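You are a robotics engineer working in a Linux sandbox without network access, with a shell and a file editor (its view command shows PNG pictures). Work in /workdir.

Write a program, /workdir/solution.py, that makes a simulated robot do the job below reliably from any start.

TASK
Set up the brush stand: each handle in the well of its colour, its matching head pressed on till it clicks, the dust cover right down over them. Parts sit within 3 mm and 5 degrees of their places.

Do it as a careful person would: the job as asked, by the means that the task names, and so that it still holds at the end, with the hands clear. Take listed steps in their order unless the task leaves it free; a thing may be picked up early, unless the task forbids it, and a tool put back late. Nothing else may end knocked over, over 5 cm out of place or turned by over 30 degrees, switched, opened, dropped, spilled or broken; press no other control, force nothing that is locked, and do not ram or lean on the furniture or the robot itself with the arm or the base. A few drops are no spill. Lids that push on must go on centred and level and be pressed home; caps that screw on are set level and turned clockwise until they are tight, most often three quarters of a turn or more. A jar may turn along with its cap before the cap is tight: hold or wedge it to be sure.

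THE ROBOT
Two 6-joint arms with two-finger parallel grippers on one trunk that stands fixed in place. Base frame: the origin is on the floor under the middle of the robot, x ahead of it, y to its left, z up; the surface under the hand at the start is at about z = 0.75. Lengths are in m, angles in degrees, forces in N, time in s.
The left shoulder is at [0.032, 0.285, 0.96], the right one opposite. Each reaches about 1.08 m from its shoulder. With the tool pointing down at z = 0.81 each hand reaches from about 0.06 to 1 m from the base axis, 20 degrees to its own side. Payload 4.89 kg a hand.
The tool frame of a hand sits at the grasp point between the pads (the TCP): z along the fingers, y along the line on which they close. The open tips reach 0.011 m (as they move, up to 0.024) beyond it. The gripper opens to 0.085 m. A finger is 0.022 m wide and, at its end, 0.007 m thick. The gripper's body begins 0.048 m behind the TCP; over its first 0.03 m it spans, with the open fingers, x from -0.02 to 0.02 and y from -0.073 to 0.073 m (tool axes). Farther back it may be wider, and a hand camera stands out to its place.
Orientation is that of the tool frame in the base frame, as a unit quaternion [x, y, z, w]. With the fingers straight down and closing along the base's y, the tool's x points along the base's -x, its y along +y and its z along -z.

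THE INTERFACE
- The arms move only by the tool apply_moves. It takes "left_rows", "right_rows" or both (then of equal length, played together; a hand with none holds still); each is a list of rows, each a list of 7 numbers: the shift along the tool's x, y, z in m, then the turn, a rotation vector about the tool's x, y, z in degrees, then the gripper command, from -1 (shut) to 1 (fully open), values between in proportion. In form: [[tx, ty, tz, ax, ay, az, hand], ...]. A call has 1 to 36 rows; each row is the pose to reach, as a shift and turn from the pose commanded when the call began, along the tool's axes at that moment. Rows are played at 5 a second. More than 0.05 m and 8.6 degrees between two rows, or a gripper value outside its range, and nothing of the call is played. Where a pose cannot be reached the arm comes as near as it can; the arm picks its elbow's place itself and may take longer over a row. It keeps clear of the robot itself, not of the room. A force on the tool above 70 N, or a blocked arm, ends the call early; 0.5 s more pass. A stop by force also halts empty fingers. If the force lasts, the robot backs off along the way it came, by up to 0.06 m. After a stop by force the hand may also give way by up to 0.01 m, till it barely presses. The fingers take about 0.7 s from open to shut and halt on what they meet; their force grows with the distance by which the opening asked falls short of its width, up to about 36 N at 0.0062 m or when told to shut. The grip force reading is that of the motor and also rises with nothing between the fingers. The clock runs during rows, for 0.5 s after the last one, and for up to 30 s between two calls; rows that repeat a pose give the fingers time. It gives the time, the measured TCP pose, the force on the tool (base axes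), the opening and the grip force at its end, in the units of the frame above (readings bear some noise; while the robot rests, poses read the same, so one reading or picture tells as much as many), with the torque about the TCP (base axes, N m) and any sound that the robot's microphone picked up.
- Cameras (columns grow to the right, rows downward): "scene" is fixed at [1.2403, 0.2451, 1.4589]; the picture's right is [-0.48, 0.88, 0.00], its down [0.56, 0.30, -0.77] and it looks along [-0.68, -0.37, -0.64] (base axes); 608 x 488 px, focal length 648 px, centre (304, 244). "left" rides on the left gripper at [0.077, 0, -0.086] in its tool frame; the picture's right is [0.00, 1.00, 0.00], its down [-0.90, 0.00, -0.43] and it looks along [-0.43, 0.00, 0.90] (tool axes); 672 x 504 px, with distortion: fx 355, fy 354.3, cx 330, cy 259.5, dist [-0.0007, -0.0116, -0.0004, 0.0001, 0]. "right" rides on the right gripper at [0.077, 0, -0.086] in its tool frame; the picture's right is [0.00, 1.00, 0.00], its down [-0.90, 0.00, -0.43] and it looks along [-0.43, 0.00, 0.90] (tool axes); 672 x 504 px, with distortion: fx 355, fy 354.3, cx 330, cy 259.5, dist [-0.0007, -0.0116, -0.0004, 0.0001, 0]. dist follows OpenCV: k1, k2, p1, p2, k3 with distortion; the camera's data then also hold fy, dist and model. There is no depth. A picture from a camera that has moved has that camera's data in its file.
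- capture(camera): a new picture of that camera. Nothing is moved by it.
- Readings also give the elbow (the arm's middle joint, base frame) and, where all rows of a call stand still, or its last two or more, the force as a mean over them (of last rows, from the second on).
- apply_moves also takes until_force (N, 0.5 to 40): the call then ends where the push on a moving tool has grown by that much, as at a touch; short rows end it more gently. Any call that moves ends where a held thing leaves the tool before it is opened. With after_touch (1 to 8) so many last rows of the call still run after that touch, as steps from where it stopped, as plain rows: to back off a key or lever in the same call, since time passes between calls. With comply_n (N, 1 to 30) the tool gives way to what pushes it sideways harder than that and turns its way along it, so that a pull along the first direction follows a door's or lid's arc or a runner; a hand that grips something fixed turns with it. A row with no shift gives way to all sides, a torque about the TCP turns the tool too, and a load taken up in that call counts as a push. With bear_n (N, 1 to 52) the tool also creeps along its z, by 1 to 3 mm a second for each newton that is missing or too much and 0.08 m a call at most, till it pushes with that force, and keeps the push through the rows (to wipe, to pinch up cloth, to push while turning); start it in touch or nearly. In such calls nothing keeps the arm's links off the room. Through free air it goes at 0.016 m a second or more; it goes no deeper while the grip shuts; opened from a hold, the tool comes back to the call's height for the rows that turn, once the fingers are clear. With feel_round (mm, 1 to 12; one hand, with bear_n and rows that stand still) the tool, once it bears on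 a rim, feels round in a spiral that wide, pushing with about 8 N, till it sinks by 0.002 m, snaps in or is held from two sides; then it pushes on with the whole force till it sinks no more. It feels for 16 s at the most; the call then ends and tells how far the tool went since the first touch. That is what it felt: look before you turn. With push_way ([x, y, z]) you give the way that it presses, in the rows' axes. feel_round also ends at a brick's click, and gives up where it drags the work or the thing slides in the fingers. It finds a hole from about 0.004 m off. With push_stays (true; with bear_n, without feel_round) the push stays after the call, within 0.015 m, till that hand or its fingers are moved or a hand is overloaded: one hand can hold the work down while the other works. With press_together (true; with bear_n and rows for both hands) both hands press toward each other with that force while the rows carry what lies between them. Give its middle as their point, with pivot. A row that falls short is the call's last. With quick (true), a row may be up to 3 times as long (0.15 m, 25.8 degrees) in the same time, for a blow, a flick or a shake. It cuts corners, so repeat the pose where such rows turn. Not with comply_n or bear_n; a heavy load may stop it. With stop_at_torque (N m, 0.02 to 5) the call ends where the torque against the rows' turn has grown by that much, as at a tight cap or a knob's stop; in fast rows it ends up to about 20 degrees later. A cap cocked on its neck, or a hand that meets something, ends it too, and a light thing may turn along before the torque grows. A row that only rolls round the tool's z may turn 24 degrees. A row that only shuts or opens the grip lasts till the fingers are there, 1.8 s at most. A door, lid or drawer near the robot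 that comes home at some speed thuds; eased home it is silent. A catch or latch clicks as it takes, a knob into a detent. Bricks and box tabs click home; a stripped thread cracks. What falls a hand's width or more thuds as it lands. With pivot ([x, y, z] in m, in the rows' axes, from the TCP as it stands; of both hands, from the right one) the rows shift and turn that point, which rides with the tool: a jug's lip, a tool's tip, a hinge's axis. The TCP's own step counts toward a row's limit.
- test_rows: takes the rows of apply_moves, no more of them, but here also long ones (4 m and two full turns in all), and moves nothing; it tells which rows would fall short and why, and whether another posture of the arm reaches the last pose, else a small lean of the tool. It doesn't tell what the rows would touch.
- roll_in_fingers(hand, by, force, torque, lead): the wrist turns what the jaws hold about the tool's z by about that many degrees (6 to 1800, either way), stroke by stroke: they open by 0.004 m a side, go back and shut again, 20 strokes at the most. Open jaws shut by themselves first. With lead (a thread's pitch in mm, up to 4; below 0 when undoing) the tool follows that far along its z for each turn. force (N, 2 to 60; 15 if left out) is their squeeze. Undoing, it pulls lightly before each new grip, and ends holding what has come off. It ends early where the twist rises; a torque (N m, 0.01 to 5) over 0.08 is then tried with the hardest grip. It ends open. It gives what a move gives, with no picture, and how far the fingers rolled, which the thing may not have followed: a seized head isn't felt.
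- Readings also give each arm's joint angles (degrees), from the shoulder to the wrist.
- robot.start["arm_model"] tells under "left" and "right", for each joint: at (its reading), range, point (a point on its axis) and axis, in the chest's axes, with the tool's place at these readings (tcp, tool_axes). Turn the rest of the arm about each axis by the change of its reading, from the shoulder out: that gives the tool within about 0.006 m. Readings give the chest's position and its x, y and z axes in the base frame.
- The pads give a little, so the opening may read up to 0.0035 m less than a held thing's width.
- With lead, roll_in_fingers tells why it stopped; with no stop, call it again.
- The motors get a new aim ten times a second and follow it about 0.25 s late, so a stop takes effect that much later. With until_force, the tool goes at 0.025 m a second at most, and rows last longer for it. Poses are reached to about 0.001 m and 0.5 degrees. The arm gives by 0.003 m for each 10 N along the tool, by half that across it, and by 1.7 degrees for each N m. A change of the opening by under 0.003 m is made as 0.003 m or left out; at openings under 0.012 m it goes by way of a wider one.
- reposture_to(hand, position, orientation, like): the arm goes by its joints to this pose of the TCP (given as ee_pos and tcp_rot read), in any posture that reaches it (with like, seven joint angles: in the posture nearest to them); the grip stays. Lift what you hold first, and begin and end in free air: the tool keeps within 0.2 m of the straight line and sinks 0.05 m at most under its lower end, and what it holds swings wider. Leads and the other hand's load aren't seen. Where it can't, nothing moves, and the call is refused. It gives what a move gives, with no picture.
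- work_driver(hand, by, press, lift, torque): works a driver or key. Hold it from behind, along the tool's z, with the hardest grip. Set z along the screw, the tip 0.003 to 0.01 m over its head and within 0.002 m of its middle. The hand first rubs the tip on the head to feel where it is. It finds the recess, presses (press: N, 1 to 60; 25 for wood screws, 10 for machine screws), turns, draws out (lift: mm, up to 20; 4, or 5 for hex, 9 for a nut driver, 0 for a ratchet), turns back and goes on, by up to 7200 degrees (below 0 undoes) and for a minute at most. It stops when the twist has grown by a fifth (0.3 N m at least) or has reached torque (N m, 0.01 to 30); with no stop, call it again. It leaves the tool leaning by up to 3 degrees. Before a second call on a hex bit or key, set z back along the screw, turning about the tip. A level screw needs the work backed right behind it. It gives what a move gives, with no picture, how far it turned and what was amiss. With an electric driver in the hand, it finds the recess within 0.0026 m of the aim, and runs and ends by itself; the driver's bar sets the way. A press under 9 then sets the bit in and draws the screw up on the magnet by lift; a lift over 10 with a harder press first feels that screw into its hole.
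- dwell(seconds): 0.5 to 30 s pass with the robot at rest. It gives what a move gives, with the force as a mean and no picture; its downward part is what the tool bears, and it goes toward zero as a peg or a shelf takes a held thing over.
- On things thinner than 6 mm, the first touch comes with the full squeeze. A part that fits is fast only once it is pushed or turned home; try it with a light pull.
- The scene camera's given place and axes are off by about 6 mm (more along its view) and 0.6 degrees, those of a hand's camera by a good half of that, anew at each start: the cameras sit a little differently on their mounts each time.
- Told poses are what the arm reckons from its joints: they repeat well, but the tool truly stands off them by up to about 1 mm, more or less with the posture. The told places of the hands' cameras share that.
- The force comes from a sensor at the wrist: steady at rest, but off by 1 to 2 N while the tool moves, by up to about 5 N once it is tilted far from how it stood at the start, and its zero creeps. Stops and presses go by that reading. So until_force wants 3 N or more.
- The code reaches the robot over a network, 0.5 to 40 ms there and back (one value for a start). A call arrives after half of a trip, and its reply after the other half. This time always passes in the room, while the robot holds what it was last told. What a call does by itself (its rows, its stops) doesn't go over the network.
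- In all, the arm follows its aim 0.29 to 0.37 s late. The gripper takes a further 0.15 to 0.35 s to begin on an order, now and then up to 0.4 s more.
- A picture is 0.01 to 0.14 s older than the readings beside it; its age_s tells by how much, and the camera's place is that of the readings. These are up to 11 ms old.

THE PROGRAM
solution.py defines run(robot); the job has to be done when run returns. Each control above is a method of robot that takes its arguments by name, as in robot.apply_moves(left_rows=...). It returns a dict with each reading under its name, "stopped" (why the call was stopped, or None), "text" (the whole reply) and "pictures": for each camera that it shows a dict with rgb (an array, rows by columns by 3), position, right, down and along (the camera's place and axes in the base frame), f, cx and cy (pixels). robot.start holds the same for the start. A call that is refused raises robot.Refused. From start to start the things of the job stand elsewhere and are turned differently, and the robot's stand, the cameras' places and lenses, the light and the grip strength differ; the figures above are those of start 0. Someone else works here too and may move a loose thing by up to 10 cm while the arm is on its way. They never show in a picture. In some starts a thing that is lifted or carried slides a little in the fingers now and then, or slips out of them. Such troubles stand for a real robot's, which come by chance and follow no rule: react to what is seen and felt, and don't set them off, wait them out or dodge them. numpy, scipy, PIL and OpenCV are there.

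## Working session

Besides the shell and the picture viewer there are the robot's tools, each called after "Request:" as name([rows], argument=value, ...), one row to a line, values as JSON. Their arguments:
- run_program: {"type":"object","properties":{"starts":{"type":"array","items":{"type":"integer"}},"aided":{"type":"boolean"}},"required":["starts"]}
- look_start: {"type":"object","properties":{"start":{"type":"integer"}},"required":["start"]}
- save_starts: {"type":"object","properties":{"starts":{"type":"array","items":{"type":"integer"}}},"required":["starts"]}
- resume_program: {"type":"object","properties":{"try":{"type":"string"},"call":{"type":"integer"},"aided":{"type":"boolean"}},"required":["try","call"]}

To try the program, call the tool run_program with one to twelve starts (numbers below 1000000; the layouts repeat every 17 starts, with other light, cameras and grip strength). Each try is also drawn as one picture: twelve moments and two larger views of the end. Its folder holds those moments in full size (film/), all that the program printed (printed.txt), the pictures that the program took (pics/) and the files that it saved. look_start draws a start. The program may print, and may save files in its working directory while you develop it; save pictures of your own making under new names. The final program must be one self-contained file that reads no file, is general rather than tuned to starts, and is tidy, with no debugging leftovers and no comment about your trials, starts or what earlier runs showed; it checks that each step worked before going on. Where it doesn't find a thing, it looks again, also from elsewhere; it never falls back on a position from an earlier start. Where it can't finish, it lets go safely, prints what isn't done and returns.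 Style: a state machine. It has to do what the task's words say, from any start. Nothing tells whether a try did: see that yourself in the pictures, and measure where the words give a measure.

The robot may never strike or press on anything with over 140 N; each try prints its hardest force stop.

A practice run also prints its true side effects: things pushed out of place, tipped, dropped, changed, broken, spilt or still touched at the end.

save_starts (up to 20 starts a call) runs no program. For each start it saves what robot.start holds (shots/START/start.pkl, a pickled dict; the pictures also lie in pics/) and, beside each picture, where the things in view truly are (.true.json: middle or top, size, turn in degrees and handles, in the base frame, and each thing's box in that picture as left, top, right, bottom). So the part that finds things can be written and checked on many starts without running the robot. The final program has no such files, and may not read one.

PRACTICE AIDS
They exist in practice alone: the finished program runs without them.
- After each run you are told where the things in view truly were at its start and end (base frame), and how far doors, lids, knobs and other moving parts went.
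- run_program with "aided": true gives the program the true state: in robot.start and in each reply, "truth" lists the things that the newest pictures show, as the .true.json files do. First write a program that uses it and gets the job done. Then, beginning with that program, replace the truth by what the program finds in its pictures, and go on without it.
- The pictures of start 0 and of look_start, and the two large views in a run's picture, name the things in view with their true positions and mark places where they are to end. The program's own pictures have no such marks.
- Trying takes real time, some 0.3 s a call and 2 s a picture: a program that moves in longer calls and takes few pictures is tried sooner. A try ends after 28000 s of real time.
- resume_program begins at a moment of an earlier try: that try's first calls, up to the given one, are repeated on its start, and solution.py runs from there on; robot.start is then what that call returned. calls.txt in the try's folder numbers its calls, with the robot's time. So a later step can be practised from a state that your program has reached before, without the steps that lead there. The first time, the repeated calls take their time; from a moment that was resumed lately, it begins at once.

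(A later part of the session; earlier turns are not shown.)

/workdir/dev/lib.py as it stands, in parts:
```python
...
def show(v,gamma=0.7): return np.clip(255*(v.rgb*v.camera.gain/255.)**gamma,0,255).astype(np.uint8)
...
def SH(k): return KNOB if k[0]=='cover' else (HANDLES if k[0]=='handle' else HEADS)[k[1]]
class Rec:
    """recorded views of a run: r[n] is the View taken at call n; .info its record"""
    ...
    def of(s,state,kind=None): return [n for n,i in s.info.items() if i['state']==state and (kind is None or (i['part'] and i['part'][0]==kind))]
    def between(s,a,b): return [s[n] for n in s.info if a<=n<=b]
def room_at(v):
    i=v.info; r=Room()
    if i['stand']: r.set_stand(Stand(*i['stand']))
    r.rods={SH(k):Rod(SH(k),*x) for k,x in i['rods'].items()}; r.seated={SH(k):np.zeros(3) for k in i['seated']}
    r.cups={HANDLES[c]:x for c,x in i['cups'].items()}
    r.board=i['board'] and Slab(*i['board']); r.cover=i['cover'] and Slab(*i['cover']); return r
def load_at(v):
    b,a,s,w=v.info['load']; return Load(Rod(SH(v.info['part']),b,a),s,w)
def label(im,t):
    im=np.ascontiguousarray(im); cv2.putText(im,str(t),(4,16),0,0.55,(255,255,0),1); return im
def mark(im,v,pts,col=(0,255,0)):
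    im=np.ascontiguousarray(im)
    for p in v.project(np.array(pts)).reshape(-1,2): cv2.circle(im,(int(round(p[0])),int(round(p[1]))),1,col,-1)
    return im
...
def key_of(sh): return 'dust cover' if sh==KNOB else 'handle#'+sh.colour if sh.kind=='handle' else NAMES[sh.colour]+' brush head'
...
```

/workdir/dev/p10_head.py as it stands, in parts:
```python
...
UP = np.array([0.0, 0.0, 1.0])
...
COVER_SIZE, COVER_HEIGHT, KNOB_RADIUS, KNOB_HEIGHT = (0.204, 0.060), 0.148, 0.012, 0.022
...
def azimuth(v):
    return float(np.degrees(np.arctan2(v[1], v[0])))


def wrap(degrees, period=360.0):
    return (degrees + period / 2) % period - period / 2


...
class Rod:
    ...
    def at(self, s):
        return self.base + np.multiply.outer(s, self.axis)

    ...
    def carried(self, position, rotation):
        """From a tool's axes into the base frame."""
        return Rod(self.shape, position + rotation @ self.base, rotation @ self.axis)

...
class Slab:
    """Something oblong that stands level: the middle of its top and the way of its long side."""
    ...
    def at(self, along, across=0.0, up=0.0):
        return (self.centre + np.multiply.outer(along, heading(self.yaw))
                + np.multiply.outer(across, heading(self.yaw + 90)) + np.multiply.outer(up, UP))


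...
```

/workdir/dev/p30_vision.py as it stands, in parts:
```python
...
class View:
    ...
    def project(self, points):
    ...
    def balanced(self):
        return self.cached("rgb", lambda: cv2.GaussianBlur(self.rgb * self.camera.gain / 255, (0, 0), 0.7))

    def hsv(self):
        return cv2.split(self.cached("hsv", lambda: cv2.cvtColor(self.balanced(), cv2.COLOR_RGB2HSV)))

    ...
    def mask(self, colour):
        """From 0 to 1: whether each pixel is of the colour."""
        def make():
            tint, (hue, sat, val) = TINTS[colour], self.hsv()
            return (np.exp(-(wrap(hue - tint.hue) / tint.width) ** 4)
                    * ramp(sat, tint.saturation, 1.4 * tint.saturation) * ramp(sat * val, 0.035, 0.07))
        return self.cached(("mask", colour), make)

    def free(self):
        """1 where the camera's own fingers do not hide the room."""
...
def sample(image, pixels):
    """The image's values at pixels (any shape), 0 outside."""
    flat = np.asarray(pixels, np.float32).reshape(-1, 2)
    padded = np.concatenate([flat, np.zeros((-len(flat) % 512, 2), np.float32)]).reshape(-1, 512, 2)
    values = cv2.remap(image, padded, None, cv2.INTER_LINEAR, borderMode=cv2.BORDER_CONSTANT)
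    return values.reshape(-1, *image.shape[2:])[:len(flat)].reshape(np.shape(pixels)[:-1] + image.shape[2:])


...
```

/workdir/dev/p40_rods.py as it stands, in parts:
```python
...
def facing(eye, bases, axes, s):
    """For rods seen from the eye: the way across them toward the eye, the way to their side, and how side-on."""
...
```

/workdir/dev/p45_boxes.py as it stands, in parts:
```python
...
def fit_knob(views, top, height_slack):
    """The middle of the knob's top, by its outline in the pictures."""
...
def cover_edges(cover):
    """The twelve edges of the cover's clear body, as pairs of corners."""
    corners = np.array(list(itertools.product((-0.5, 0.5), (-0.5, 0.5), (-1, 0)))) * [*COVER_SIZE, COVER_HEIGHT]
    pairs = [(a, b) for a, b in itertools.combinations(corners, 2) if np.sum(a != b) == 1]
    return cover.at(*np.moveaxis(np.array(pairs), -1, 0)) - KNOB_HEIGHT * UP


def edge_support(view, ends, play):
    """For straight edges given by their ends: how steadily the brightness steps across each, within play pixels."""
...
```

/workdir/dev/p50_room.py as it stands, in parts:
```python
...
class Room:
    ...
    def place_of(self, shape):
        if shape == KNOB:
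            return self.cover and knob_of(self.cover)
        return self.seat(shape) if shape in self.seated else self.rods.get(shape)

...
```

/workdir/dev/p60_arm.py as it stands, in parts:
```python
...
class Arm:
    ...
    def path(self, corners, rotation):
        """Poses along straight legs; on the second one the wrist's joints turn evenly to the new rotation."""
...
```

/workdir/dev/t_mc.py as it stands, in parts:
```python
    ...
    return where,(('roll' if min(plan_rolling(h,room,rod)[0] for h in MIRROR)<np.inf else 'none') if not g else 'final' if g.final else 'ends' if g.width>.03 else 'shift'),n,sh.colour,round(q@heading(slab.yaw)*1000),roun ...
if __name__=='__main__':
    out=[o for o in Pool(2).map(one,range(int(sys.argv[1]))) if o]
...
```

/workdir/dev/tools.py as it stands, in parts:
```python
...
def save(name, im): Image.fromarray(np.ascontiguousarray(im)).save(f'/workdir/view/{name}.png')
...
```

```bash
cd /workdir/dev; python3 brief.py 016_start307 200 | cut -c1-170 | tail -52; grep -n "yaw" ../runs/016_start*/log.txt | grep "in hand" | cut -c1-170; cat > t_y.py <<'EOF'
from lib import *
r=Rec('016_start307')
ns=[n for n in r.info if 198<=n<=210 or 227<=n<=236]
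print(ns)
ims=[]
for n in ns:
    v=r[n]; t=v.info['truth']['blending brush head']
    p=v.project(np.array(t['centre'])); x,y=int(p[0]),int(p[1])
    im=np.pad(show(v),((100,100),(100,100),(0,0)))[y+20:y+180,x+20:x+180]
    ims.append(label(cv2.resize(im,None,fx=2,fy=2,interpolation=cv2.INTER_CUBIC),n))
while len(ims)%4: ims.append(ims[0]*0)
save('a',np.vstack([np.hstack(ims[k:k+4]) for k in range(0,len(ims),4)]))
print(r.cams['right'].gain)
EOF
python3 t_y.py
```

```text
  [303] !! Trouble: the yellow head meets something over its seat
[304] t=609 lay_down yellow head r
  [305] TRUE in hand: tool [14.9 -0.4 11.9] world [-0.3 19.  -1.2] tilt 92 (thought 89)
  [306] touch 4.0: stop off seat [-99.2   5.7 -81. ] F [-1.4 -1.8  0.8] w 14.0
  [306] TRUE in hand: tool [14.8  0.4 12.5] world [ 0.5 19.3 -1.7] tilt 89 (thought 89)
[315] t=635 locate yellow head r
  saw yellow head err [ -1.3 -20.1   0.1] tilt 92/89 az -91
[321] t=645 take yellow head r
  saw yellow head err [ -1.4 -20.2   0.5] tilt 94/89 az -91
  [326] TRUE in hand: tool [15.6 -0.1 11.2] world [ 0.2 19.2 -0.5] tilt 88 (thought 94)
[327] t=655 carry yellow head r
  [328] TRUE in hand: tool [-43.7 -22.6  24.8] world [-11.4 -27.3 -46.4] tilt 88 (thought 89)
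  [328] !! Trouble: the yellow head slipped out of the fingers
[353] t=697 lay_down blue head r
  [354] TRUE in hand: tool [-22.5 -47.1  26.8] world [ 21.6 -44.4 -31.7] tilt 95 (thought 95)
  [354] !! Trouble: the right arm did not get through: stopped in row 5 (right hand): the held thing left the tool; the commanded pose is now the measured one
[354] t=699 recover blue head r
  [355] TRUE in hand: tool [-23.3 -49.4  46.5] world [ 22.1 -44.7 -51.6] tilt 95 (thought 95)
  [355] !! Trouble: the blue head slipped out of the fingers
[400] t=786 lay_down blue head r
  [402] touch 4.0: stop off seat [-101.9   24.8  -81.9] F [-1.   0.4  1.3] w 13.2
[445] t=879 put_in dust cover r
  [452] touch 4.0: stop off seat [-0.7 -0.3 30.5] F [-2.8 -1.2 -2.5] w 23.6
  [455] touch 4.0: stop off seat [ 0.4 -0.6 30.3] F [-3.  -2.1 -2. ] w 23.6
  [458] touch 4.0: stop off seat [ 0.1 -1.1 30.3] F [-3.2 -1.2 -1.9] w 23.6
  [461] touch 4.0: stop off seat [ 1.2  0.5 30.3] F [-2.1 -1.2 -1.6] w 23.6
  [464] touch 4.0: stop off seat [ 1.8 -0.4 30.1] F [-2.2 -1.2 -2.6] w 23.6
  [467] touch 4.0: stop off seat [-1.4 -0.3 30.1] F [-2.6 -0.8 -2.3] w 23.6
  [470] touch 4.0: stop off seat [-0.6 -0.7 30.3] F [-2.8 -1.  -2.5] w 23.6
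  [473] touch 4.0: stop off seat [ 0.1 -1.5 30.4] F [-3.  -1.4 -1.1] w 23.6
  [476] touch 4.0: stop off seat [ 1.  -0.8 30.4] F [-2.6 -1.6 -1.4] w 23.6
  [479] touch 4.0: stop off seat [-0.2 -2.  30.2] F [-2.9 -1.4 -1.4] w 23.6
  [482] touch 4.0: stop off seat [-0.7  1.4 30.2] F [-2.9 -0.8 -1.2] w 23.6
  [485] touch 4.0: stop off seat [ 0.9 -1.2 30.6] F [-3.1 -1.2 -1.8] w 23.6
  [488] touch 4.0: stop off seat [ 0.3  0.4 30.4] F [-2.7 -1.7 -1.8] w 23.6
  [491] touch 4.0: stop off seat [ 0.2 -0.6 30.1] F [-2.4 -0.8 -2.8] w 23.6
  [494] touch 4.0: stop off seat [-0.8  0.2 30.2] F [-3.5 -0.6 -1.8] w 23.6
  [497] touch 4.0: stop off seat [ 2.9  0.1 30.2] F [-2.5 -1.3 -2. ] w 23.6
  [500] touch 4.0: stop off seat [-2.6 -0.4 30.2] F [-2.6 -1.1 -2.4] w 23.6
  [503] touch 4.0: stop off seat [-0.   1.6 30.2] F [-3.  -1.5 -2. ] w 23.6
  [504] !! RuntimeError: dev limit
aceback (most recent call last):
File "solution.py", line 2110, in run
File "solution.py", line 1565, in run
File "solution.py", line 2059, in g
File "solution.py", line 1898, in put_in
File "solution.py", line 1166, in move
File "solution.py", line 1150, in follow
File "solution.py", line 1127, in play
File "solution.py", line 2030, in apply_moves
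ntimeError: dev limit

../runs/016_start100/log.txt:129:    [255] TRUE in hand: tool [-0.3  0.3 -0.2] world [-0.1  0.3  0.4] tilt 0 (thought 0) yaw 0.4
../runs/016_start100/log.txt:131:    [257] TRUE in hand: tool [ 5.2 -0.2  6.7] world [-0.4 -0.3 -8.5] tilt 0 (thought 0) yaw 1.9
../runs/016_start100/log.txt:136:    [263] TRUE in hand: tool [ 0.4 -0.  -0.3] world [-0.5 -0.1  0. ] tilt 0 (thought 0) yaw 1.9
../runs/016_start100/log.txt:161:    [328] TRUE in hand: tool [ 3.8 -0.1  4.1] world [-0.6 -0.5 -5.6] tilt 1 (thought 0) yaw 2.1
../runs/016_start100/log.txt:168:    [347] TRUE in hand: tool [-0.6 -0.   0.5] world [ 0.7  0.4 -0.1] tilt 0 (thought 0) yaw 0.2
../runs/016_start20/log.txt:116:    [237] TRUE in hand: tool [-0.2 -0.4 -0.9] world [-0.3 -0.6  0.7] tilt 0 (thought 0) yaw -0.4
../runs/016_start205/log.txt:128:    [260] TRUE in hand: tool [-0.4 -0.7 -0. ] world [ 0.6 -0.4  0.3] tilt 0 (thought 0) yaw 0.3
../runs/016_start23/log.txt:162:    [319] TRUE in hand: tool [ 0.2 -0.1 -0.7] world [-0.6 -0.1  0.5] tilt 0 (thought 0) yaw 0.1
../runs/016_start307/log.txt:228:    [442] TRUE in hand: tool [ 0.2 -0.2 -1.1] world [-0.5 -0.7  0.7] tilt 0 (thought 0) yaw 0.2
../runs/016_start31/log.txt:120:    [244] TRUE in hand: tool [-0.3 -0.3 -0.5] world [-0.1 -0.3  0.6] tilt 0 (thought 0) yaw -0.2
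[200, 202, 204, 206, 210, 227, 229, 231, 233, 235]Traceback (most recent call last):
  File "/workdir/dev/t_y.py", line 10, in <module>
    ims.append(label(cv2.resize(im,None,fx=2,fy=2,interpolation=cv2.INTER_CUBIC),n))
                     ~~~~~~~~~~^^^^^^^^^^^^^^^^^^^^^^^^^^^^^^^^^^^^^^^^^^^^^^^^^
cv2.error: OpenCV(4.12.0) /io/opencv/modules/imgproc/src/resize.cpp:4208: error: (-215:Assertion failed) !ssize.empty() in function 'resize'
```

View /workdir/view/a.png

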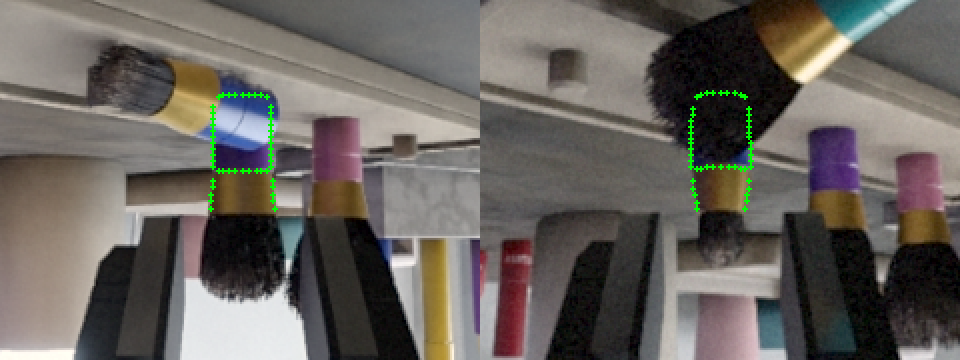

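```bash
cd /workdir/dev; cat > t_y.py <<'EOF'
from lib import *
r=Rec('016_start307')
ns=[200,202,204,206,227,229,231,233]
ims=[]
for n in ns:
    v=r[n]; t=v.info['truth']['blending brush head']
    p=v.project(np.array(t['centre'])); x,y=int(p[0]),int(p[1]); print(n,v.info['state'],x,y)
    im=np.pad(show(v),((400,400),(400,400),(0,0)))[y+320:y+480,x+320:x+480]
    if im.shape[:2]!=(160,160): continue
    ims.append(label(cv2.resize(im,None,fx=2,fy=2,interpolation=cv2.INTER_CUBIC),n))
while len(ims)%4: ims.append(ims[0]*0)
save('a',np.vstack([np.hstack(ims[k:k+4]) for k in range(0,len(ims),4)]))
print(r.cams['right'].gain)
EOF
python3 t_y.py
```

```text
200 locate 339 208
202 locate 350 209
204 locate 346 185
206 take 332 257
227 inspect 304 -159
229 locate 340 213
231 locate 339 205
233 locate 336 204
[1.04 1.   0.96]
```

View /workdir/view/a.png

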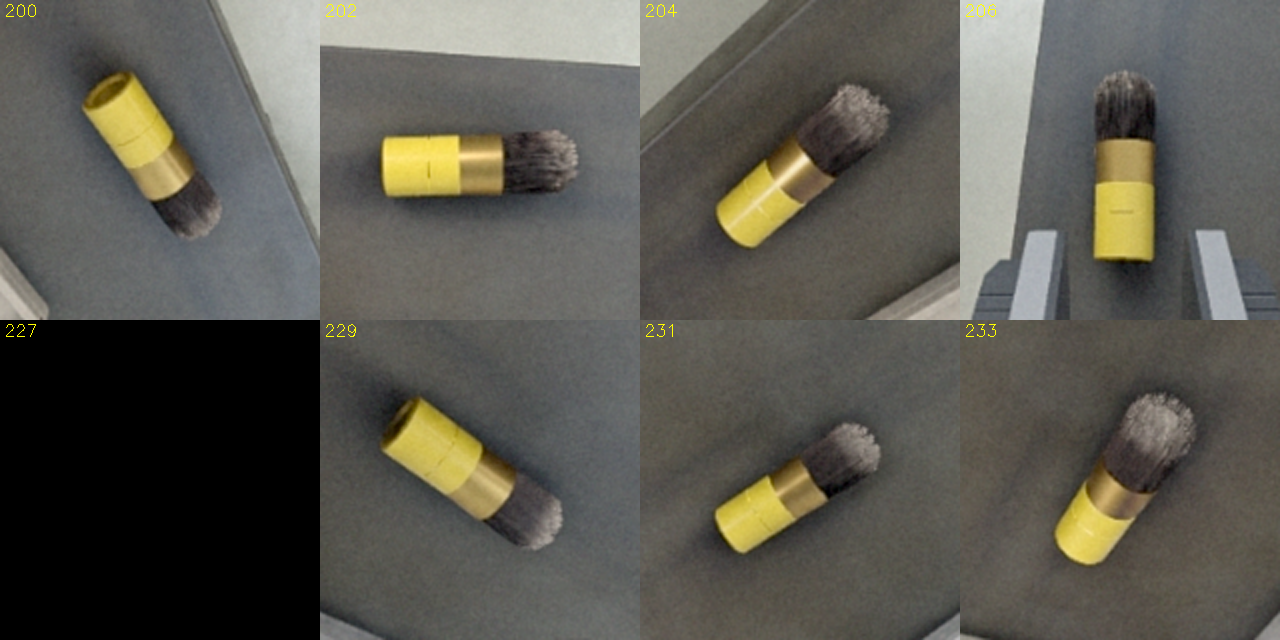

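```bash
cd /workdir/dev; cat > t_y2.py <<'EOF'
from lib import *
import os
def hue_lead(views, rod):
    s = np.linspace(0.002, 0.007, 4)[:, None]
    lead = 0.0; out=[]
    for view in views:
        _, side, side_on = facing(view.eye, rod.base, rod.axis, 0.0)
        toward=_
        pts=rod.at(np.array([s, rod.shape.gold_end - s])) + (np.linspace(-0.002, 0.002, 3)[:, None] * side) + toward*0.004
        pixels = view.project(pts)
        weights = sample(view.mask("yellow") * view.free(), pixels).reshape(2,-1)
        hues = sample(view.hsv()[0], pixels).reshape(2,-1)
        m=(hues*weights).sum(1)/np.maximum(weights.sum(1),1e-6)
        out.append(f"{m[0]-m[1]:.0f}({weights.mean(1).min():.1f})")
    return out
for d in sorted(glob.glob('/workdir/runs/01[2456]_start*')):
    if not os.path.exists(d+'/rec.pkl'): continue
    r=Rec(os.path.basename(d))
    for n in r.of('take'):
        i=r.info[n]
        if i['load'] is not None or i['part'][1]!='yellow': continue
        v=r[n]; room=room_at(v); sh=SH(i['part']); rod=room.place_of(sh)
        if rod.upright: continue
        t=i['truth'][key_of(sh)]
        print(os.path.basename(d),n,sh,'err',np.round(np.linalg.norm(rod.at(sh.length/2)-t['centre'])*1000),hue_lead(r.between(n-6,n),rod))
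EOF
python3 t_y2.py; cat > t_c.py <<'EOF'
from lib import *
ims=[]
for run in ('016_start307','016_start100','016_start20'):
    r=Rec(run); row=[]
    ns=[n for n in r.info if r.info[n]['load'] is not None and r.info[n]['part'][0]=='cover'][:2]
    for n in ns:
        v=r[n]; L=load_at(v); rod=L.rod.carried(v.position,v.rotation); cov=Slab(rod.at(KNOB_HEIGHT),azimuth(v.rotation@L.side))
        e=cover_edges(cov); pts=(e[:,:1]+np.linspace(0,1,12)[:,None]*(e[:,1:]-e[:,:1])).reshape(-1,3)
        row.append(label(mark(show(v),v,pts),f'{run} {n}'))
    ims.append(np.hstack(row))
save('a',np.vstack(ims[:2]))
EOF
python3 t_c.py
```

```text
012_start11 233 yellow head err 1.0 ['7(1.0)', '9(1.0)', '11(0.9)', '9(1.0)']
012_start11 250 yellow head err 1.0 ['7(0.3)', '9(1.0)', '10(0.9)', '8(1.0)']
014_start13 137 yellow head err 1.0 ['6(1.0)', '8(0.8)', '11(0.8)', '8(1.0)']
014_start15 212 yellow head err 1.0 ['9(0.6)', '11(0.5)', '7(0.3)', '8(0.9)']
014_start15 230 yellow head err 2.0 ['5(0.1)', '8(1.0)', '11(0.9)', '8(1.0)']
014_start4 214 yellow head err 1.0 ['7(0.8)', '10(0.5)', '8(0.3)', '9(0.4)']
015_start100 441 yellow head err 1.0 ['7(0.7)', '10(0.5)', '8(0.4)', '10(0.4)']
015_start20 141 yellow handle err 1.0 ['11(0.5)', '9(0.6)', '9(0.4)', '8(0.4)']
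015_start205 141 yellow handle err 1.0 ['11(0.5)', '9(0.6)', '9(0.4)', '8(0.4)']
015_start23 246 yellow head err 2.0 ['9(1.0)', '13(0.7)', '15(0.5)', '10(0.9)']
015_start23 265 yellow head err 1.0 ['10(0.9)', '11(0.4)', '7(1.0)']
015_start307 241 yellow head err 2.0 ['6(1.0)', '8(1.0)', '11(0.9)', '8(1.0)']
016_start100 209 yellow head err 1.0 ['7(0.7)', '10(0.5)', '8(0.3)', '7(1.0)']
016_start100 227 yellow head err 1.0 ['6(0.1)', '7(1.0)', '13(0.9)', '8(1.0)']
016_start205 141 yellow head err 1.0 ['5(0.8)', '9(1.0)', '11(0.9)', '8(1.0)']
016_start23 272 yellow head err 2.0 ['5(0.7)', '10(1.0)', '11(0.8)', '10(0.9)']
016_start23 290 yellow head err 1.0 ['10(0.9)', '19(0.3)', '7(1.0)']
016_start307 206 yellow head err 19.0 ['-6(1.0)', '-9(1.0)', '-11(0.6)', '-8(1.0)']
016_start307 235 yellow head err 19.0 ['-7(1.0)', '-11(1.0)', '-13(0.7)', '-8(1.0)']
016_start307 264 yellow head err 19.0 ['-5(0.6)', '-9(1.0)', '-10(0.8)', '-8(1.0)']
016_start307 293 yellow head err 20.0 ['-6(0.9)', '-9(1.0)', '-12(0.7)', '-7(1.0)']
016_start307 323 yellow head err 20.0 ['-7(1.0)', '-10(1.0)', '-12(0.8)', '-8(1.0)']
016_start307 376 yellow head err 2.0 ['5(0.5)', '9(1.0)', '11(0.6)', '9(1.0)']
```

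View /workdir/view/a.png

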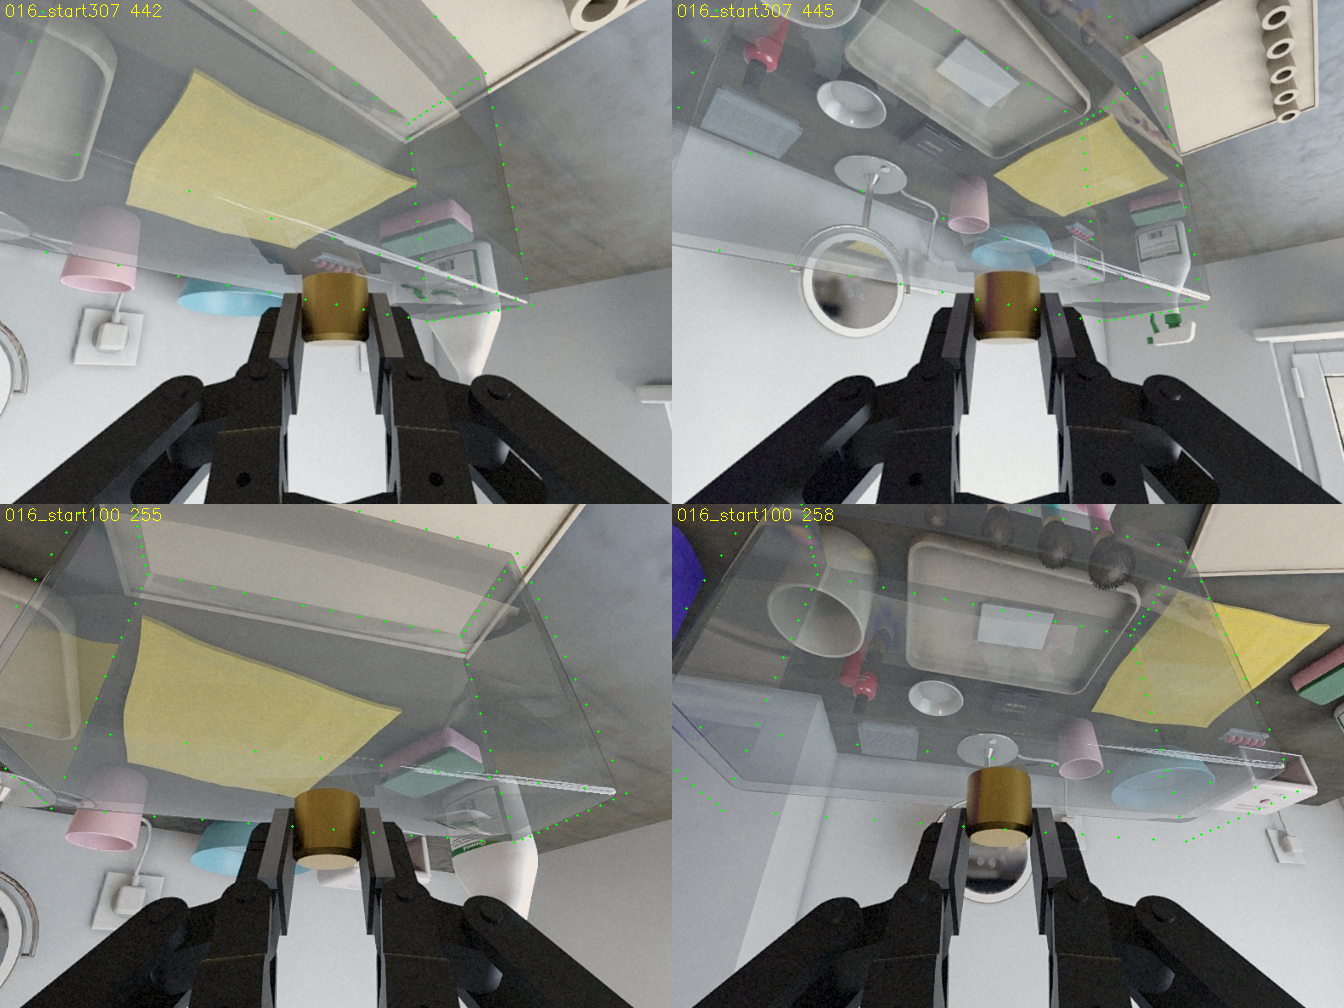

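```bash
cd /workdir/dev; cat > t_c2.py <<'EOF'
from lib import *
for run in ('016_start307','016_start100'):
    r=Rec(run)
    ns=[n for n in r.info if r.info[n]['load'] is not None and r.info[n]['part'][0]=='cover']
    v=r[ns[0]]; L=load_at(v); print(run,'stand',r.info[ns[1]]['stand'][:2], [t for k,t in v.info['truth'].items() if k=='brush stand'][0])
    for n in sorted(r.calls):
        if ns[0]<=n<ns[0]+30:
            o=r.calls[n]['o']; t=[t for t in o.get('truth',[]) if t['name']=='dust cover']
            R=Rot.from_quat(o['right_tcp_rot']).as_matrix()
            if t: print(n,t[0]['centre'],t[0].get('yaw'),t[0].get('tilt'),'thought',round(azimuth(R@L.side)%180,2),'M',o['right_moment'], 'T' if 'until_force' in r.calls[n]['kw'] else '')
EOF
python3 t_c2.py
```

```text
016_start307 stand (array([ 0.9 , -0.11,  0.79]), np.float64(277.8383425205095)) {'tilt': 0, 'yaw': 98.0, 'name': 'brush stand', 'centre': [0.895, -0.106, 0.771], 'size': [0.214, 0.07, 0.042], 'foot_top_z': [0.75, 0.792]}
443 [0.867, 0.222, 0.868] 89.0 0 thought 88.82 M [0.09, -0.37, -0.11] 
444 [0.895, -0.107, 0.999] 101.0 0 thought 97.92 M [0.15, -0.3, -0.05] 
446 [0.895, -0.107, 0.999] 101.0 0 thought 97.92 M [0.13, -0.28, -0.06] 
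447 [0.895, -0.106, 0.945] 101.0 0 thought 97.94 M [0.04, -0.24, -0.08] T
448 [0.895, -0.106, 0.891] 101.0 0 thought 97.83 M [0.06, -0.23, -0.07] T
449 [0.895, -0.106, 0.877] 101.0 0 thought 97.91 M [0.19, -0.28, -0.08] T
450 [0.896, -0.106, 0.882] 101.0 0 thought 97.94 M [0.07, -0.28, -0.09] 
451 [0.895, -0.108, 0.883] 101.0 0 thought 97.94 M [0.09, -0.35, -0.14] 
452 [0.894, -0.107, 0.877] 101.0 0 thought 97.87 M [0.16, -0.33, -0.13] T
453 [0.895, -0.107, 0.883] 101.0 0 thought 97.94 M [0.12, -0.3, -0.08] 
454 [0.896, -0.107, 0.883] 101.0 0 thought 97.83 M [0.17, -0.24, -0.02] 
455 [0.895, -0.107, 0.877] 101.0 0 thought 97.91 M [0.21, -0.28, -0.08] T
456 [0.896, -0.108, 0.883] 101.0 0 thought 97.94 M [0.14, -0.28, -0.05] 
457 [0.895, -0.108, 0.883] 101.0 0 thought 97.94 M [0.07, -0.27, -0.08] 
458 [0.895, -0.108, 0.877] 101.0 0 thought 97.91 M [0.11, -0.29, -0.15] T
459 [0.895, -0.108, 0.883] 101.0 0 thought 97.94 M [0.11, -0.28, -0.08] 
460 [0.896, -0.107, 0.883] 100.0 0 thought 97.37 M [0.11, -0.26, -0.07] 
461 [0.896, -0.106, 0.877] 100.0 0 thought 97.43 M [0.14, -0.17, -0.06] T
462 [0.896, -0.107, 0.883] 100.0 0 thought 97.35 M [0.15, -0.33, -0.07] 
463 [0.896, -0.108, 0.883] 101.0 0 thought 97.9 M [0.04, -0.31, -0.15] 
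464 [0.897, -0.107, 0.877] 101.0 0 thought 97.94 M [0.05, -0.23, -0.07] T
465 [0.896, -0.107, 0.883] 101.0 0 thought 98.0 M [0.14, -0.26, -0.05] 
466 [0.894, -0.107, 0.883] 101.0 0 thought 98.0 M [0.05, -0.25, -0.09] 
467 [0.893, -0.107, 0.877] 101.0 0 thought 97.88 M [-0.01, -0.24, -0.14] T
468 [0.894, -0.107, 0.883] 101.0 0 thought 97.91 M [0.19, -0.38, -0.1] 
469 [0.894, -0.108, 0.883] 101.0 1 thought 97.56 M [0.12, -0.29, -0.09] 
470 [0.894, -0.108, 0.877] 101.0 0 thought 97.54 M [0.02, -0.3, -0.13] T
471 [0.894, -0.108, 0.883] 101.0 0 thought 97.53 M [0.04, -0.33, -0.15] 
016_start100 stand (array([ 0.88, -0.14,  0.79]), np.float64(90.88593138996625)) {'tilt': 0, 'yaw': -89.0, 'name': 'brush stand', 'centre': [0.881, -0.14, 0.771], 'size': [0.214, 0.07, 0.042], 'foot_top_z': [0.75, 0.792]}
256 [0.863, 0.173, 0.868] 107.0 0 thought 106.53 M [-0.21, -0.08, -0.18] 
257 [0.881, -0.14, 0.99] 93.0 0 thought 91.06 M [-0.22, -0.09, -0.19] 
259 [0.881, -0.14, 0.99] 93.0 0 thought 91.06 M [-0.21, -0.18, -0.2] 
260 [0.882, -0.14, 0.937] 93.0 0 thought 91.06 M [-0.14, -0.07, -0.14] T
261 [0.882, -0.14, 0.884] 93.0 0 thought 91.06 M [-0.24, -0.08, -0.2] T
262 [0.881, -0.14, 0.877] 93.0 0 thought 91.02 M [-0.25, -0.17, -0.16] T
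263 [0.881, -0.14, 0.882] 93.0 0 thought 91.06 M [-0.23, -0.12, -0.2] 
264 [0.881, -0.14, 0.883] 92.0 1 thought 90.45 M [-0.19, -0.14, -0.18] 
265 [0.881, -0.141, 0.877] 92.0 1 thought 90.52 M [-0.15, -0.05, -0.2] T
266 [0.881, -0.141, 0.883] 92.0 1 thought 90.45 M [-0.19, -0.1, -0.18] 
267 [0.882, -0.14, 0.883] 93.0 0 thought 91.07 M [-0.16, -0.11, -0.17] 
268 [0.882, -0.14, 0.877] 93.0 0 thought 90.96 M [-0.09, -0.11, -0.17] T
269 [0.882, -0.14, 0.883] 93.0 0 thought 91.07 M [-0.13, -0.11, -0.15] 
270 [0.88, -0.14, 0.883] 93.0 0 thought 91.06 M [-0.17, -0.12, -0.16] 
271 [0.881, -0.139, 0.877] 93.0 1 thought 91.06 M [-0.18, -0.08, -0.16] T
272 [0.881, -0.139, 0.883] 93.0 1 thought 91.06 M [-0.17, -0.09, -0.18] 
273 [0.882, -0.141, 0.883] 93.0 0 thought 90.93 M [-0.21, -0.14, -0.2] 
274 [0.882, -0.14, 0.877] 93.0 0 thought 91.0 M [-0.15, -0.08, -0.16] T
275 [0.882, -0.141, 0.882] 93.0 1 thought 91.0 M [-0.16, 0.02, -0.14] 
276 [0.881, -0.141, 0.883] 93.0 1 thought 91.0 M [-0.2, -0.04, -0.19] 
277 [0.881, -0.14, 0.877] 93.0 0 thought 90.96 M [-0.15, -0.07, -0.16] T
278 [0.881, -0.14, 0.883] 93.0 0 thought 90.96 M [-0.07, -0.06, -0.11] 
279 [0.881, -0.14, 0.883] 93.0 0 thought 90.96 M [-0.15, -0.05, -0.15] 
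280 [0.881, -0.14, 0.877] 93.0 0 thought 91.11 M [-0.1, -0.18, -0.15] T
281 [0.881, -0.14, 0.882] 93.0 0 thought 90.96 M [-0.1, -0.06, -0.13] 
282 [0.879, -0.139, 0.882] 92.0 1 thought 90.48 M [-0.12, -0.11, -0.14] 
283 [0.88, -0.139, 0.878] 92.0 1 thought 90.56 M [-0.3, -0.05, -0.18] T
284 [0.88, -0.139, 0.883] 92.0 1 thought 90.48 M [-0.16, -0.12, -0.14] 
```

```bash
cd /workdir/dev; cat > t_c3.py <<'EOF'
from lib import *
import os
def held_cover(v):
    L=load_at(v); rod=L.rod.carried(v.position,v.rotation); return Slab(rod.at(KNOB_HEIGHT),azimuth(v.rotation@L.side))
def sup(v,c,play): return edge_support(v,cover_edges(c),play).sum()
for d in sorted(glob.glob('/workdir/runs/01[2456]_start*')):
    if not os.path.exists(d+'/rec.pkl'): continue
    r=Rec(os.path.basename(d)); out=[]
    for n in [n for n in r.info if r.info[n]['load'] is not None and r.info[n]['part'][0]=='cover'][:4]:
        v=r[n]; c=held_cover(v); t=v.info['truth']['dust cover']
        t0=time.time()
        best=max(((sup(v,Slab(c.centre-dz*UP,c.yaw+dy),3),dz,dy) for dz in np.arange(-.002,.0141,.001) for dy in np.arange(-8,8.1,.6)))
        fine=max(((sup(v,Slab(c.centre-dz*UP,c.yaw+dy),1),dz,dy) for dz in best[1]+np.arange(-.0012,.00121,.0003) for dy in best[2]+np.arange(-1,1.01,.15)))
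        top=fit_knob([v],c.centre-fine[1]*UP,.01)
        out.append(f"[{n}] s{best[0]:.1f}/{fine[0]:.1f} dz {fine[1]*1000:.1f}/{(c.centre[2]-.085-t['centre'][2])*1000:.1f} yaw {fine[2]:.1f}/{wrap(t['yaw']-c.yaw,180):.1f} k{None if top is None else np.round((top-c.centre)*1000,1)}")
    print(os.path.basename(d)[:12],' | '.join(out))
print(time.time()-t0)
EOF
python3 t_c3.py
```

```text
012_start10 [241] s5.8/4.7 dz 1.4/-0.3 yaw -0.5/0.3 k[ 0.4 -0.2  0. ] | [244] s4.5/3.6 dz 1.3/-0.5 yaw 0.1/-0.5 k[ 0.  -1.   0.8]
012_start11 [278] s4.8/4.1 dz 0.9/-0.5 yaw 0.1/-0.4 k[-2.   0.2  1.3] | [281] s4.4/3.7 dz 0.7/-0.2 yaw 0.3/0.4 k[-1.5 -0.2  1.3]
012_start12 [259] s5.2/4.3 dz 1.2/-0.9 yaw 0.4/-0.0 k[-2.1 -0.   1.5] | [262] s3.9/3.3 dz 0.9/-0.7 yaw 0.9/0.1 k[-0.7  0.   1.1]
012_start7 
012_start8 [237] s4.8/3.8 dz 2.0/0.2 yaw -0.8/-0.0 k[-0.5 -0.1 -0. ] | [240] s3.9/3.2 dz 6.4/5.5 yaw 0.3/0.7 k[-1.4 -0.1 -4.8]
012_start9 [229] s3.4/3.2 dz 0.7/0.0 yaw -0.5/0.1 k[ 5.5  3.7 -2.2] | [232] s3.0/2.8 dz 0.7/-0.1 yaw -1.1/-0.1 k[ 3.8  1.2 -1.7] | [274] s3.3/2.7 dz 1.1/0.3 yaw -0.5/0.0 k[ 3.7  1.2 -1.6]
014_start13 [239] s4.3/3.5 dz 1.1/0.0 yaw -0.3/-0.5 k[-2.   0.1  0.6] | [242] s3.6/3.0 dz 1.1/0.2 yaw 0.3/0.2 k[-1.6  0.1  0.6]
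014_start14 [357] s3.9/3.4 dz 0.8/-0.3 yaw -0.8/-0.6 k[-2.5 -1.5  1.1] | [360] s3.5/3.1 dz 0.3/-0.4 yaw -0.5/0.1 kNone
014_start15 [257] s4.9/4.0 dz 1.4/-0.4 yaw -0.3/0.5 k[-1.9 -0.9  0.9] | [260] s3.5/3.0 dz 5.6/-0.2 yaw -0.5/-0.0 kNone
014_start16 [263] s4.2/3.8 dz 1.1/-0.5 yaw -0.6/-0.2 k[ 0.2  0.5 -0.4] | [266] s3.4/2.8 dz 2.8/-0.9 yaw -0.6/0.0 kNone
014_start4 [241] s6.2/5.2 dz 1.3/-1.0 yaw -0.2/-0.3 k[-2.5 -0.5  2.2] | [244] s4.9/3.8 dz 1.0/-0.6 yaw 0.1/-0.2 k[-0.8 -0.3  1.2]
014_start7 [285] s5.9/5.2 dz 1.3/-0.2 yaw -0.2/-0.4 k[-0.8  0.3  0.8] | [288] s4.5/3.7 dz 1.4/0.1 yaw 0.6/0.1 k[0.6 0.2 0.2]
015_start100 [468] s5.1/4.1 dz 1.9/-0.5 yaw -0.0/0.3 k[-1.9 -1.7  1.1] | [471] s4.3/3.7 dz 1.7/-0.2 yaw -0.2/-0.1 k[-1.  -1.   0.7]
015_start20 
015_start205 
015_start23 [375] s6.2/5.2 dz 1.3/-0.7 yaw 0.4/0.3 k[-2.  -0.1  1.4] | [378] s4.8/3.8 dz 1.6/-0.8 yaw 0.6/-0.4 k[-0.1 -0.1  0.5]
015_start307 [363] s5.6/4.7 dz 1.1/-0.7 yaw 0.3/0.5 k[-0.7  1.   1.2]
015_start31 
016_start100 [255] s5.0/4.0 dz 1.3/-0.4 yaw -0.2/0.4 k[-1.7 -1.9  1.4] | [258] s3.9/3.1 dz 9.1/8.5 yaw 1.9/1.9 k[-1.7 -0.7 -7.1] | [347] s4.9/4.0 dz 2.3/0.1 yaw -0.2/0.2 k[-1.5 -1.7  0.6] | [350] s4.0/3.5 dz 1.3/0.2 yaw 0.1/-0.1 k[-1.4 -1.1  0.6]
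016_start20 [237] s3.3/2.8 dz 1.6/-0.7 yaw -0.0/-0.4 k[ 5.1  1.8 -1.6] | [240] s2.7/2.3 dz 1.3/-1.0 yaw 0.1/0.1 k[ 6.1  4.3 -2. ]
016_start205 [260] s3.6/3.3 dz 1.4/-0.3 yaw -0.2/0.3 k[ 3.3  3.  -1.4] | [263] s3.1/2.8 dz 0.1/-0.2 yaw -0.3/0.4 k[ 3.2  4.2 -1.7]
016_start23 [319] s4.8/3.8 dz 1.3/-0.5 yaw 0.1/0.1 k[-1.9 -0.2  1.4] | [322] s4.0/3.5 dz 4.9/-0.2 yaw -1.1/0.0 kNone
016_start307 [442] s3.4/3.0 dz 1.3/-0.7 yaw -0.0/0.2 k[ 5.2  4.1 -2. ] | [445] s3.0/2.8 dz 1.0/0.1 yaw 2.4/3.1 k[-2.2 -2.6  0.7]
016_start31 [244] s3.5/2.7 dz 1.9/-0.6 yaw -0.3/-0.2 k[ 3.1  1.7 -0.8] | [247] s3.3/2.9 dz -0.2/-0.8 yaw -0.5/0.5 k[-0.  -4.7  1.5]
0.2927055358886719
```

```bash
cd /workdir/dev; cat > t_c4.py <<'EOF'
from lib import *
ims=[]
for run,n in (('016_start23',322),('012_start9',232)):
    r=Rec(run); v=r[n]; L=load_at(v); rod=L.rod.carried(v.position,v.rotation); cov=Slab(rod.at(KNOB_HEIGHT),azimuth(v.rotation@L.side))
    g=np.log(v.balanced().mean(axis=2)+.08); m=np.hypot(cv2.Sobel(g,-1,1,0),cv2.Sobel(g,-1,0,1))
    im=np.repeat(np.clip(m*700,0,255).astype(np.uint8)[...,None],3,2)
    im=cv2.resize(im[:380],None,fx=2,fy=2,interpolation=cv2.INTER_LINEAR)
    e=cover_edges(cov); pts=(e[:,:1]+np.linspace(0,1,20)[:,None]*(e[:,1:]-e[:,:1])).reshape(-1,3)
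    for p in v.project(pts): cv2.circle(im,(int(round(p[0]*2+.5)),int(round(p[1]*2+.5))),1,(255,0,0),-1)
    ims.append(im)
save('a',np.vstack(ims))
EOF
python3 t_c4.py
```

```text
(no output)
```

View /workdir/view/a.png

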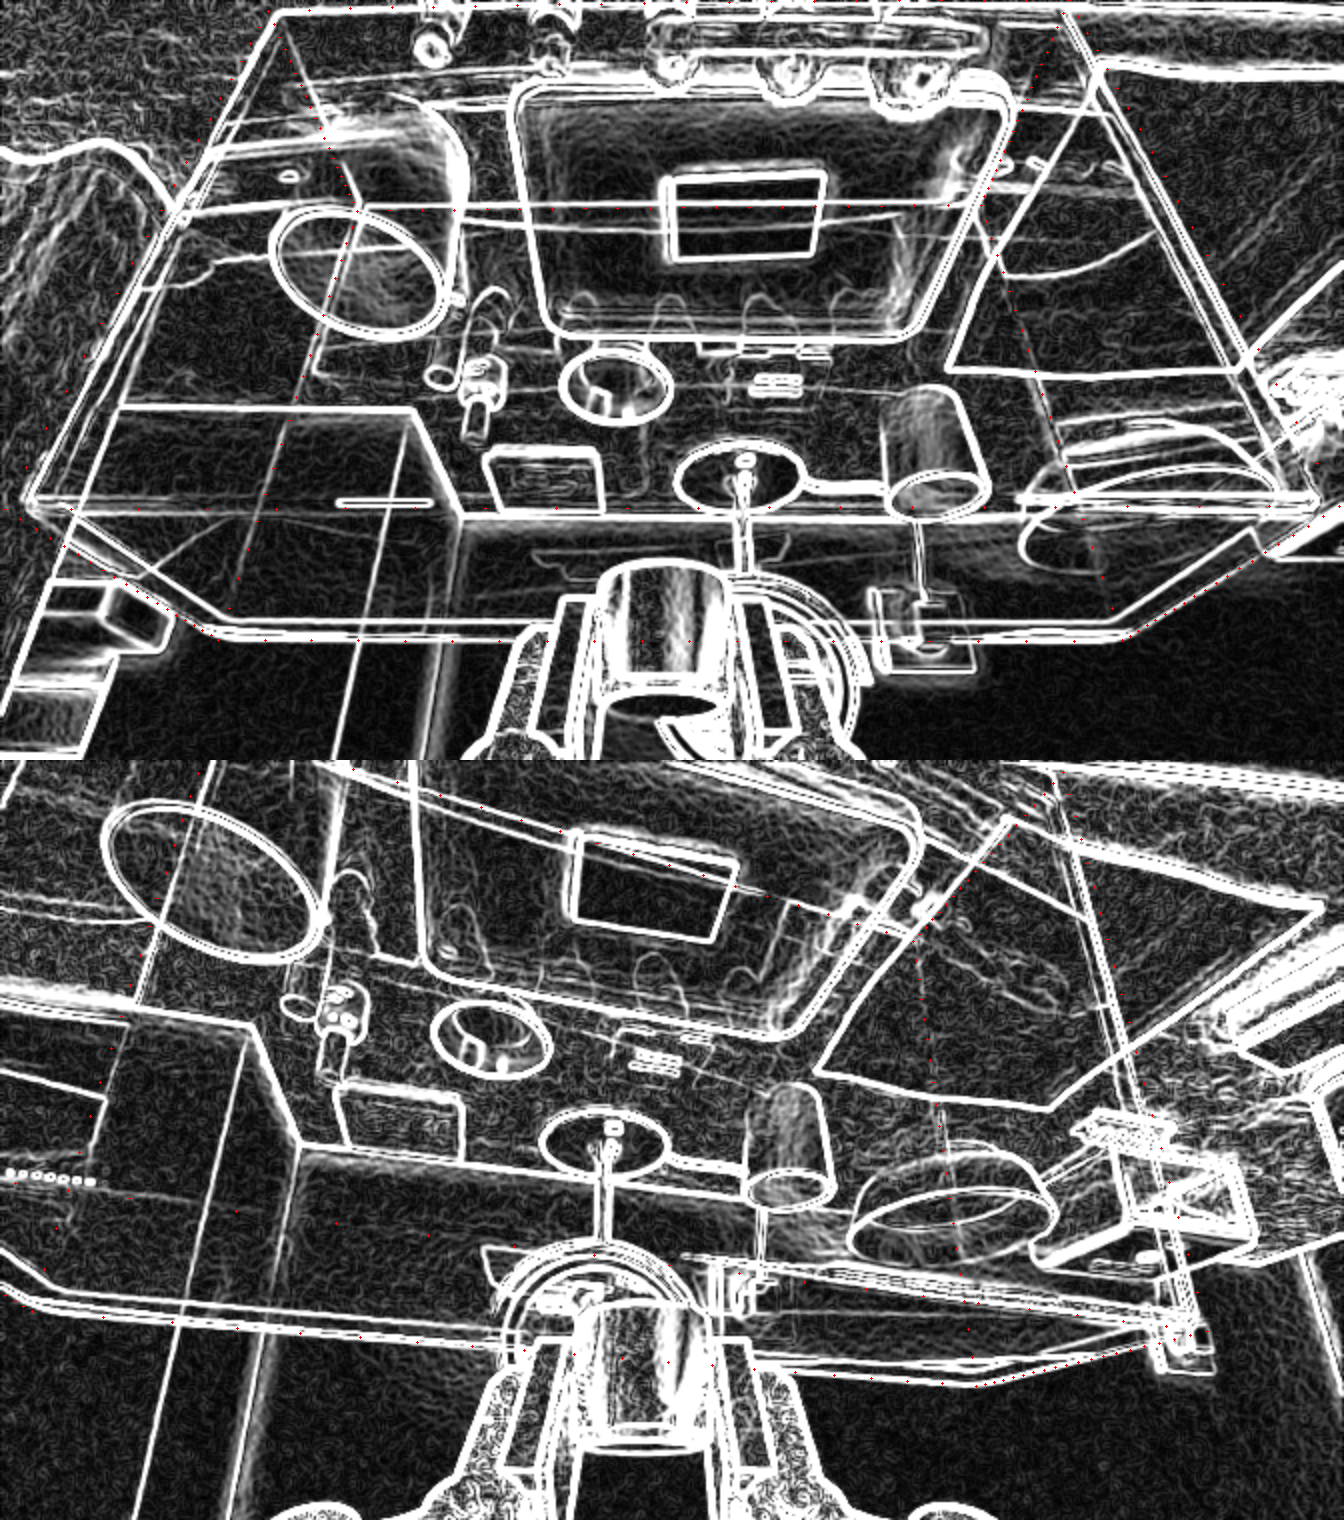

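```bash
cd /workdir/dev; cat > t_c5.py <<'EOF'
from lib import *
import os
def held_cover(v):
    L=load_at(v); rod=L.rod.carried(v.position,v.rotation); return Slab(rod.at(KNOB_HEIGHT),azimuth(v.rotation@L.side))
def edges(cover,inset,top):
    corners = np.array(list(itertools.product((-0.5, 0.5), (-0.5, 0.5), (-1, 0)))) * [COVER_SIZE[0]-2*inset,COVER_SIZE[1]-2*inset, COVER_HEIGHT-top]
    pairs = [(a, b) for a, b in itertools.combinations(corners, 2) if np.sum(a != b) == 1]
    return cover.at(*np.moveaxis(np.array(pairs), -1, 0)) - (KNOB_HEIGHT+top) * UP
D=[]
for d in sorted(glob.glob('/workdir/runs/01[2456]_start*')):
    if not os.path.exists(d+'/rec.pkl'): continue
    r=Rec(os.path.basename(d))
    for n in [n for n in r.info if r.info[n]['load'] is not None and r.info[n]['part'][0]=='cover'][:4]:
        v=r[n]; c=held_cover(v); t=v.info['truth']['dust cover']
        D.append((os.path.basename(d),n,v,c,c.centre[2]-.085-t['centre'][2],wrap(t['yaw']-c.yaw,180)))
if __name__=='__main__':
  G=[x for x in D if abs(x[4])<.002 and abs(x[5])<1]
  tops=np.arange(-.001,.0051,.0005)
  print('     ',np.round(tops*1000,1))
  for inset in np.arange(-.0005,.0041,.0005):
    print(f'{inset*1000:.1f}',np.array([np.mean([edge_support(v,edges(Slab(c.centre-dz*UP,c.yaw),inset,top),1).sum() for _,_,v,c,dz,_ in G]) for top in tops]))
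EOF
python3 t_c5.py
```

```text
      [-1.  -0.5  0.   0.5  1.   1.5  2.   2.5  3.   3.5  4.   4.5  5. ]
-0.5 [1.93 2.09 2.28 2.53 2.66 2.67 2.63 2.42 2.15 1.93 1.86 1.91 1.99]
0.0 [2.19 2.42 2.71 2.92 2.99 2.94 2.82 2.6  2.4  2.27 2.2  2.25 2.3 ]
0.5 [2.75 3.05 3.4  3.55 3.55 3.43 3.24 3.04 2.95 2.89 2.87 2.9  2.91]
1.0 [3.29 3.65 3.97 4.09 4.06 3.89 3.6  3.44 3.42 3.46 3.5  3.51 3.49]
1.5 [3.34 3.7  3.95 4.04 3.98 3.75 3.46 3.33 3.36 3.49 3.6  3.6  3.56]
2.0 [3.14 3.44 3.62 3.67 3.6  3.34 3.11 2.99 3.06 3.23 3.39 3.42 3.31]
2.5 [2.98 3.19 3.3  3.29 3.21 2.99 2.84 2.75 2.82 3.02 3.19 3.22 3.06]
3.0 [3.2  3.32 3.35 3.32 3.22 3.08 2.97 2.94 3.03 3.24 3.34 3.35 3.16]
3.5 [3.09 3.13 3.1  3.07 2.96 2.86 2.83 2.88 3.03 3.14 3.19 3.13 2.95]
4.0 [2.59 2.59 2.52 2.47 2.38 2.32 2.36 2.53 2.65 2.68 2.66 2.52 2.38]
```

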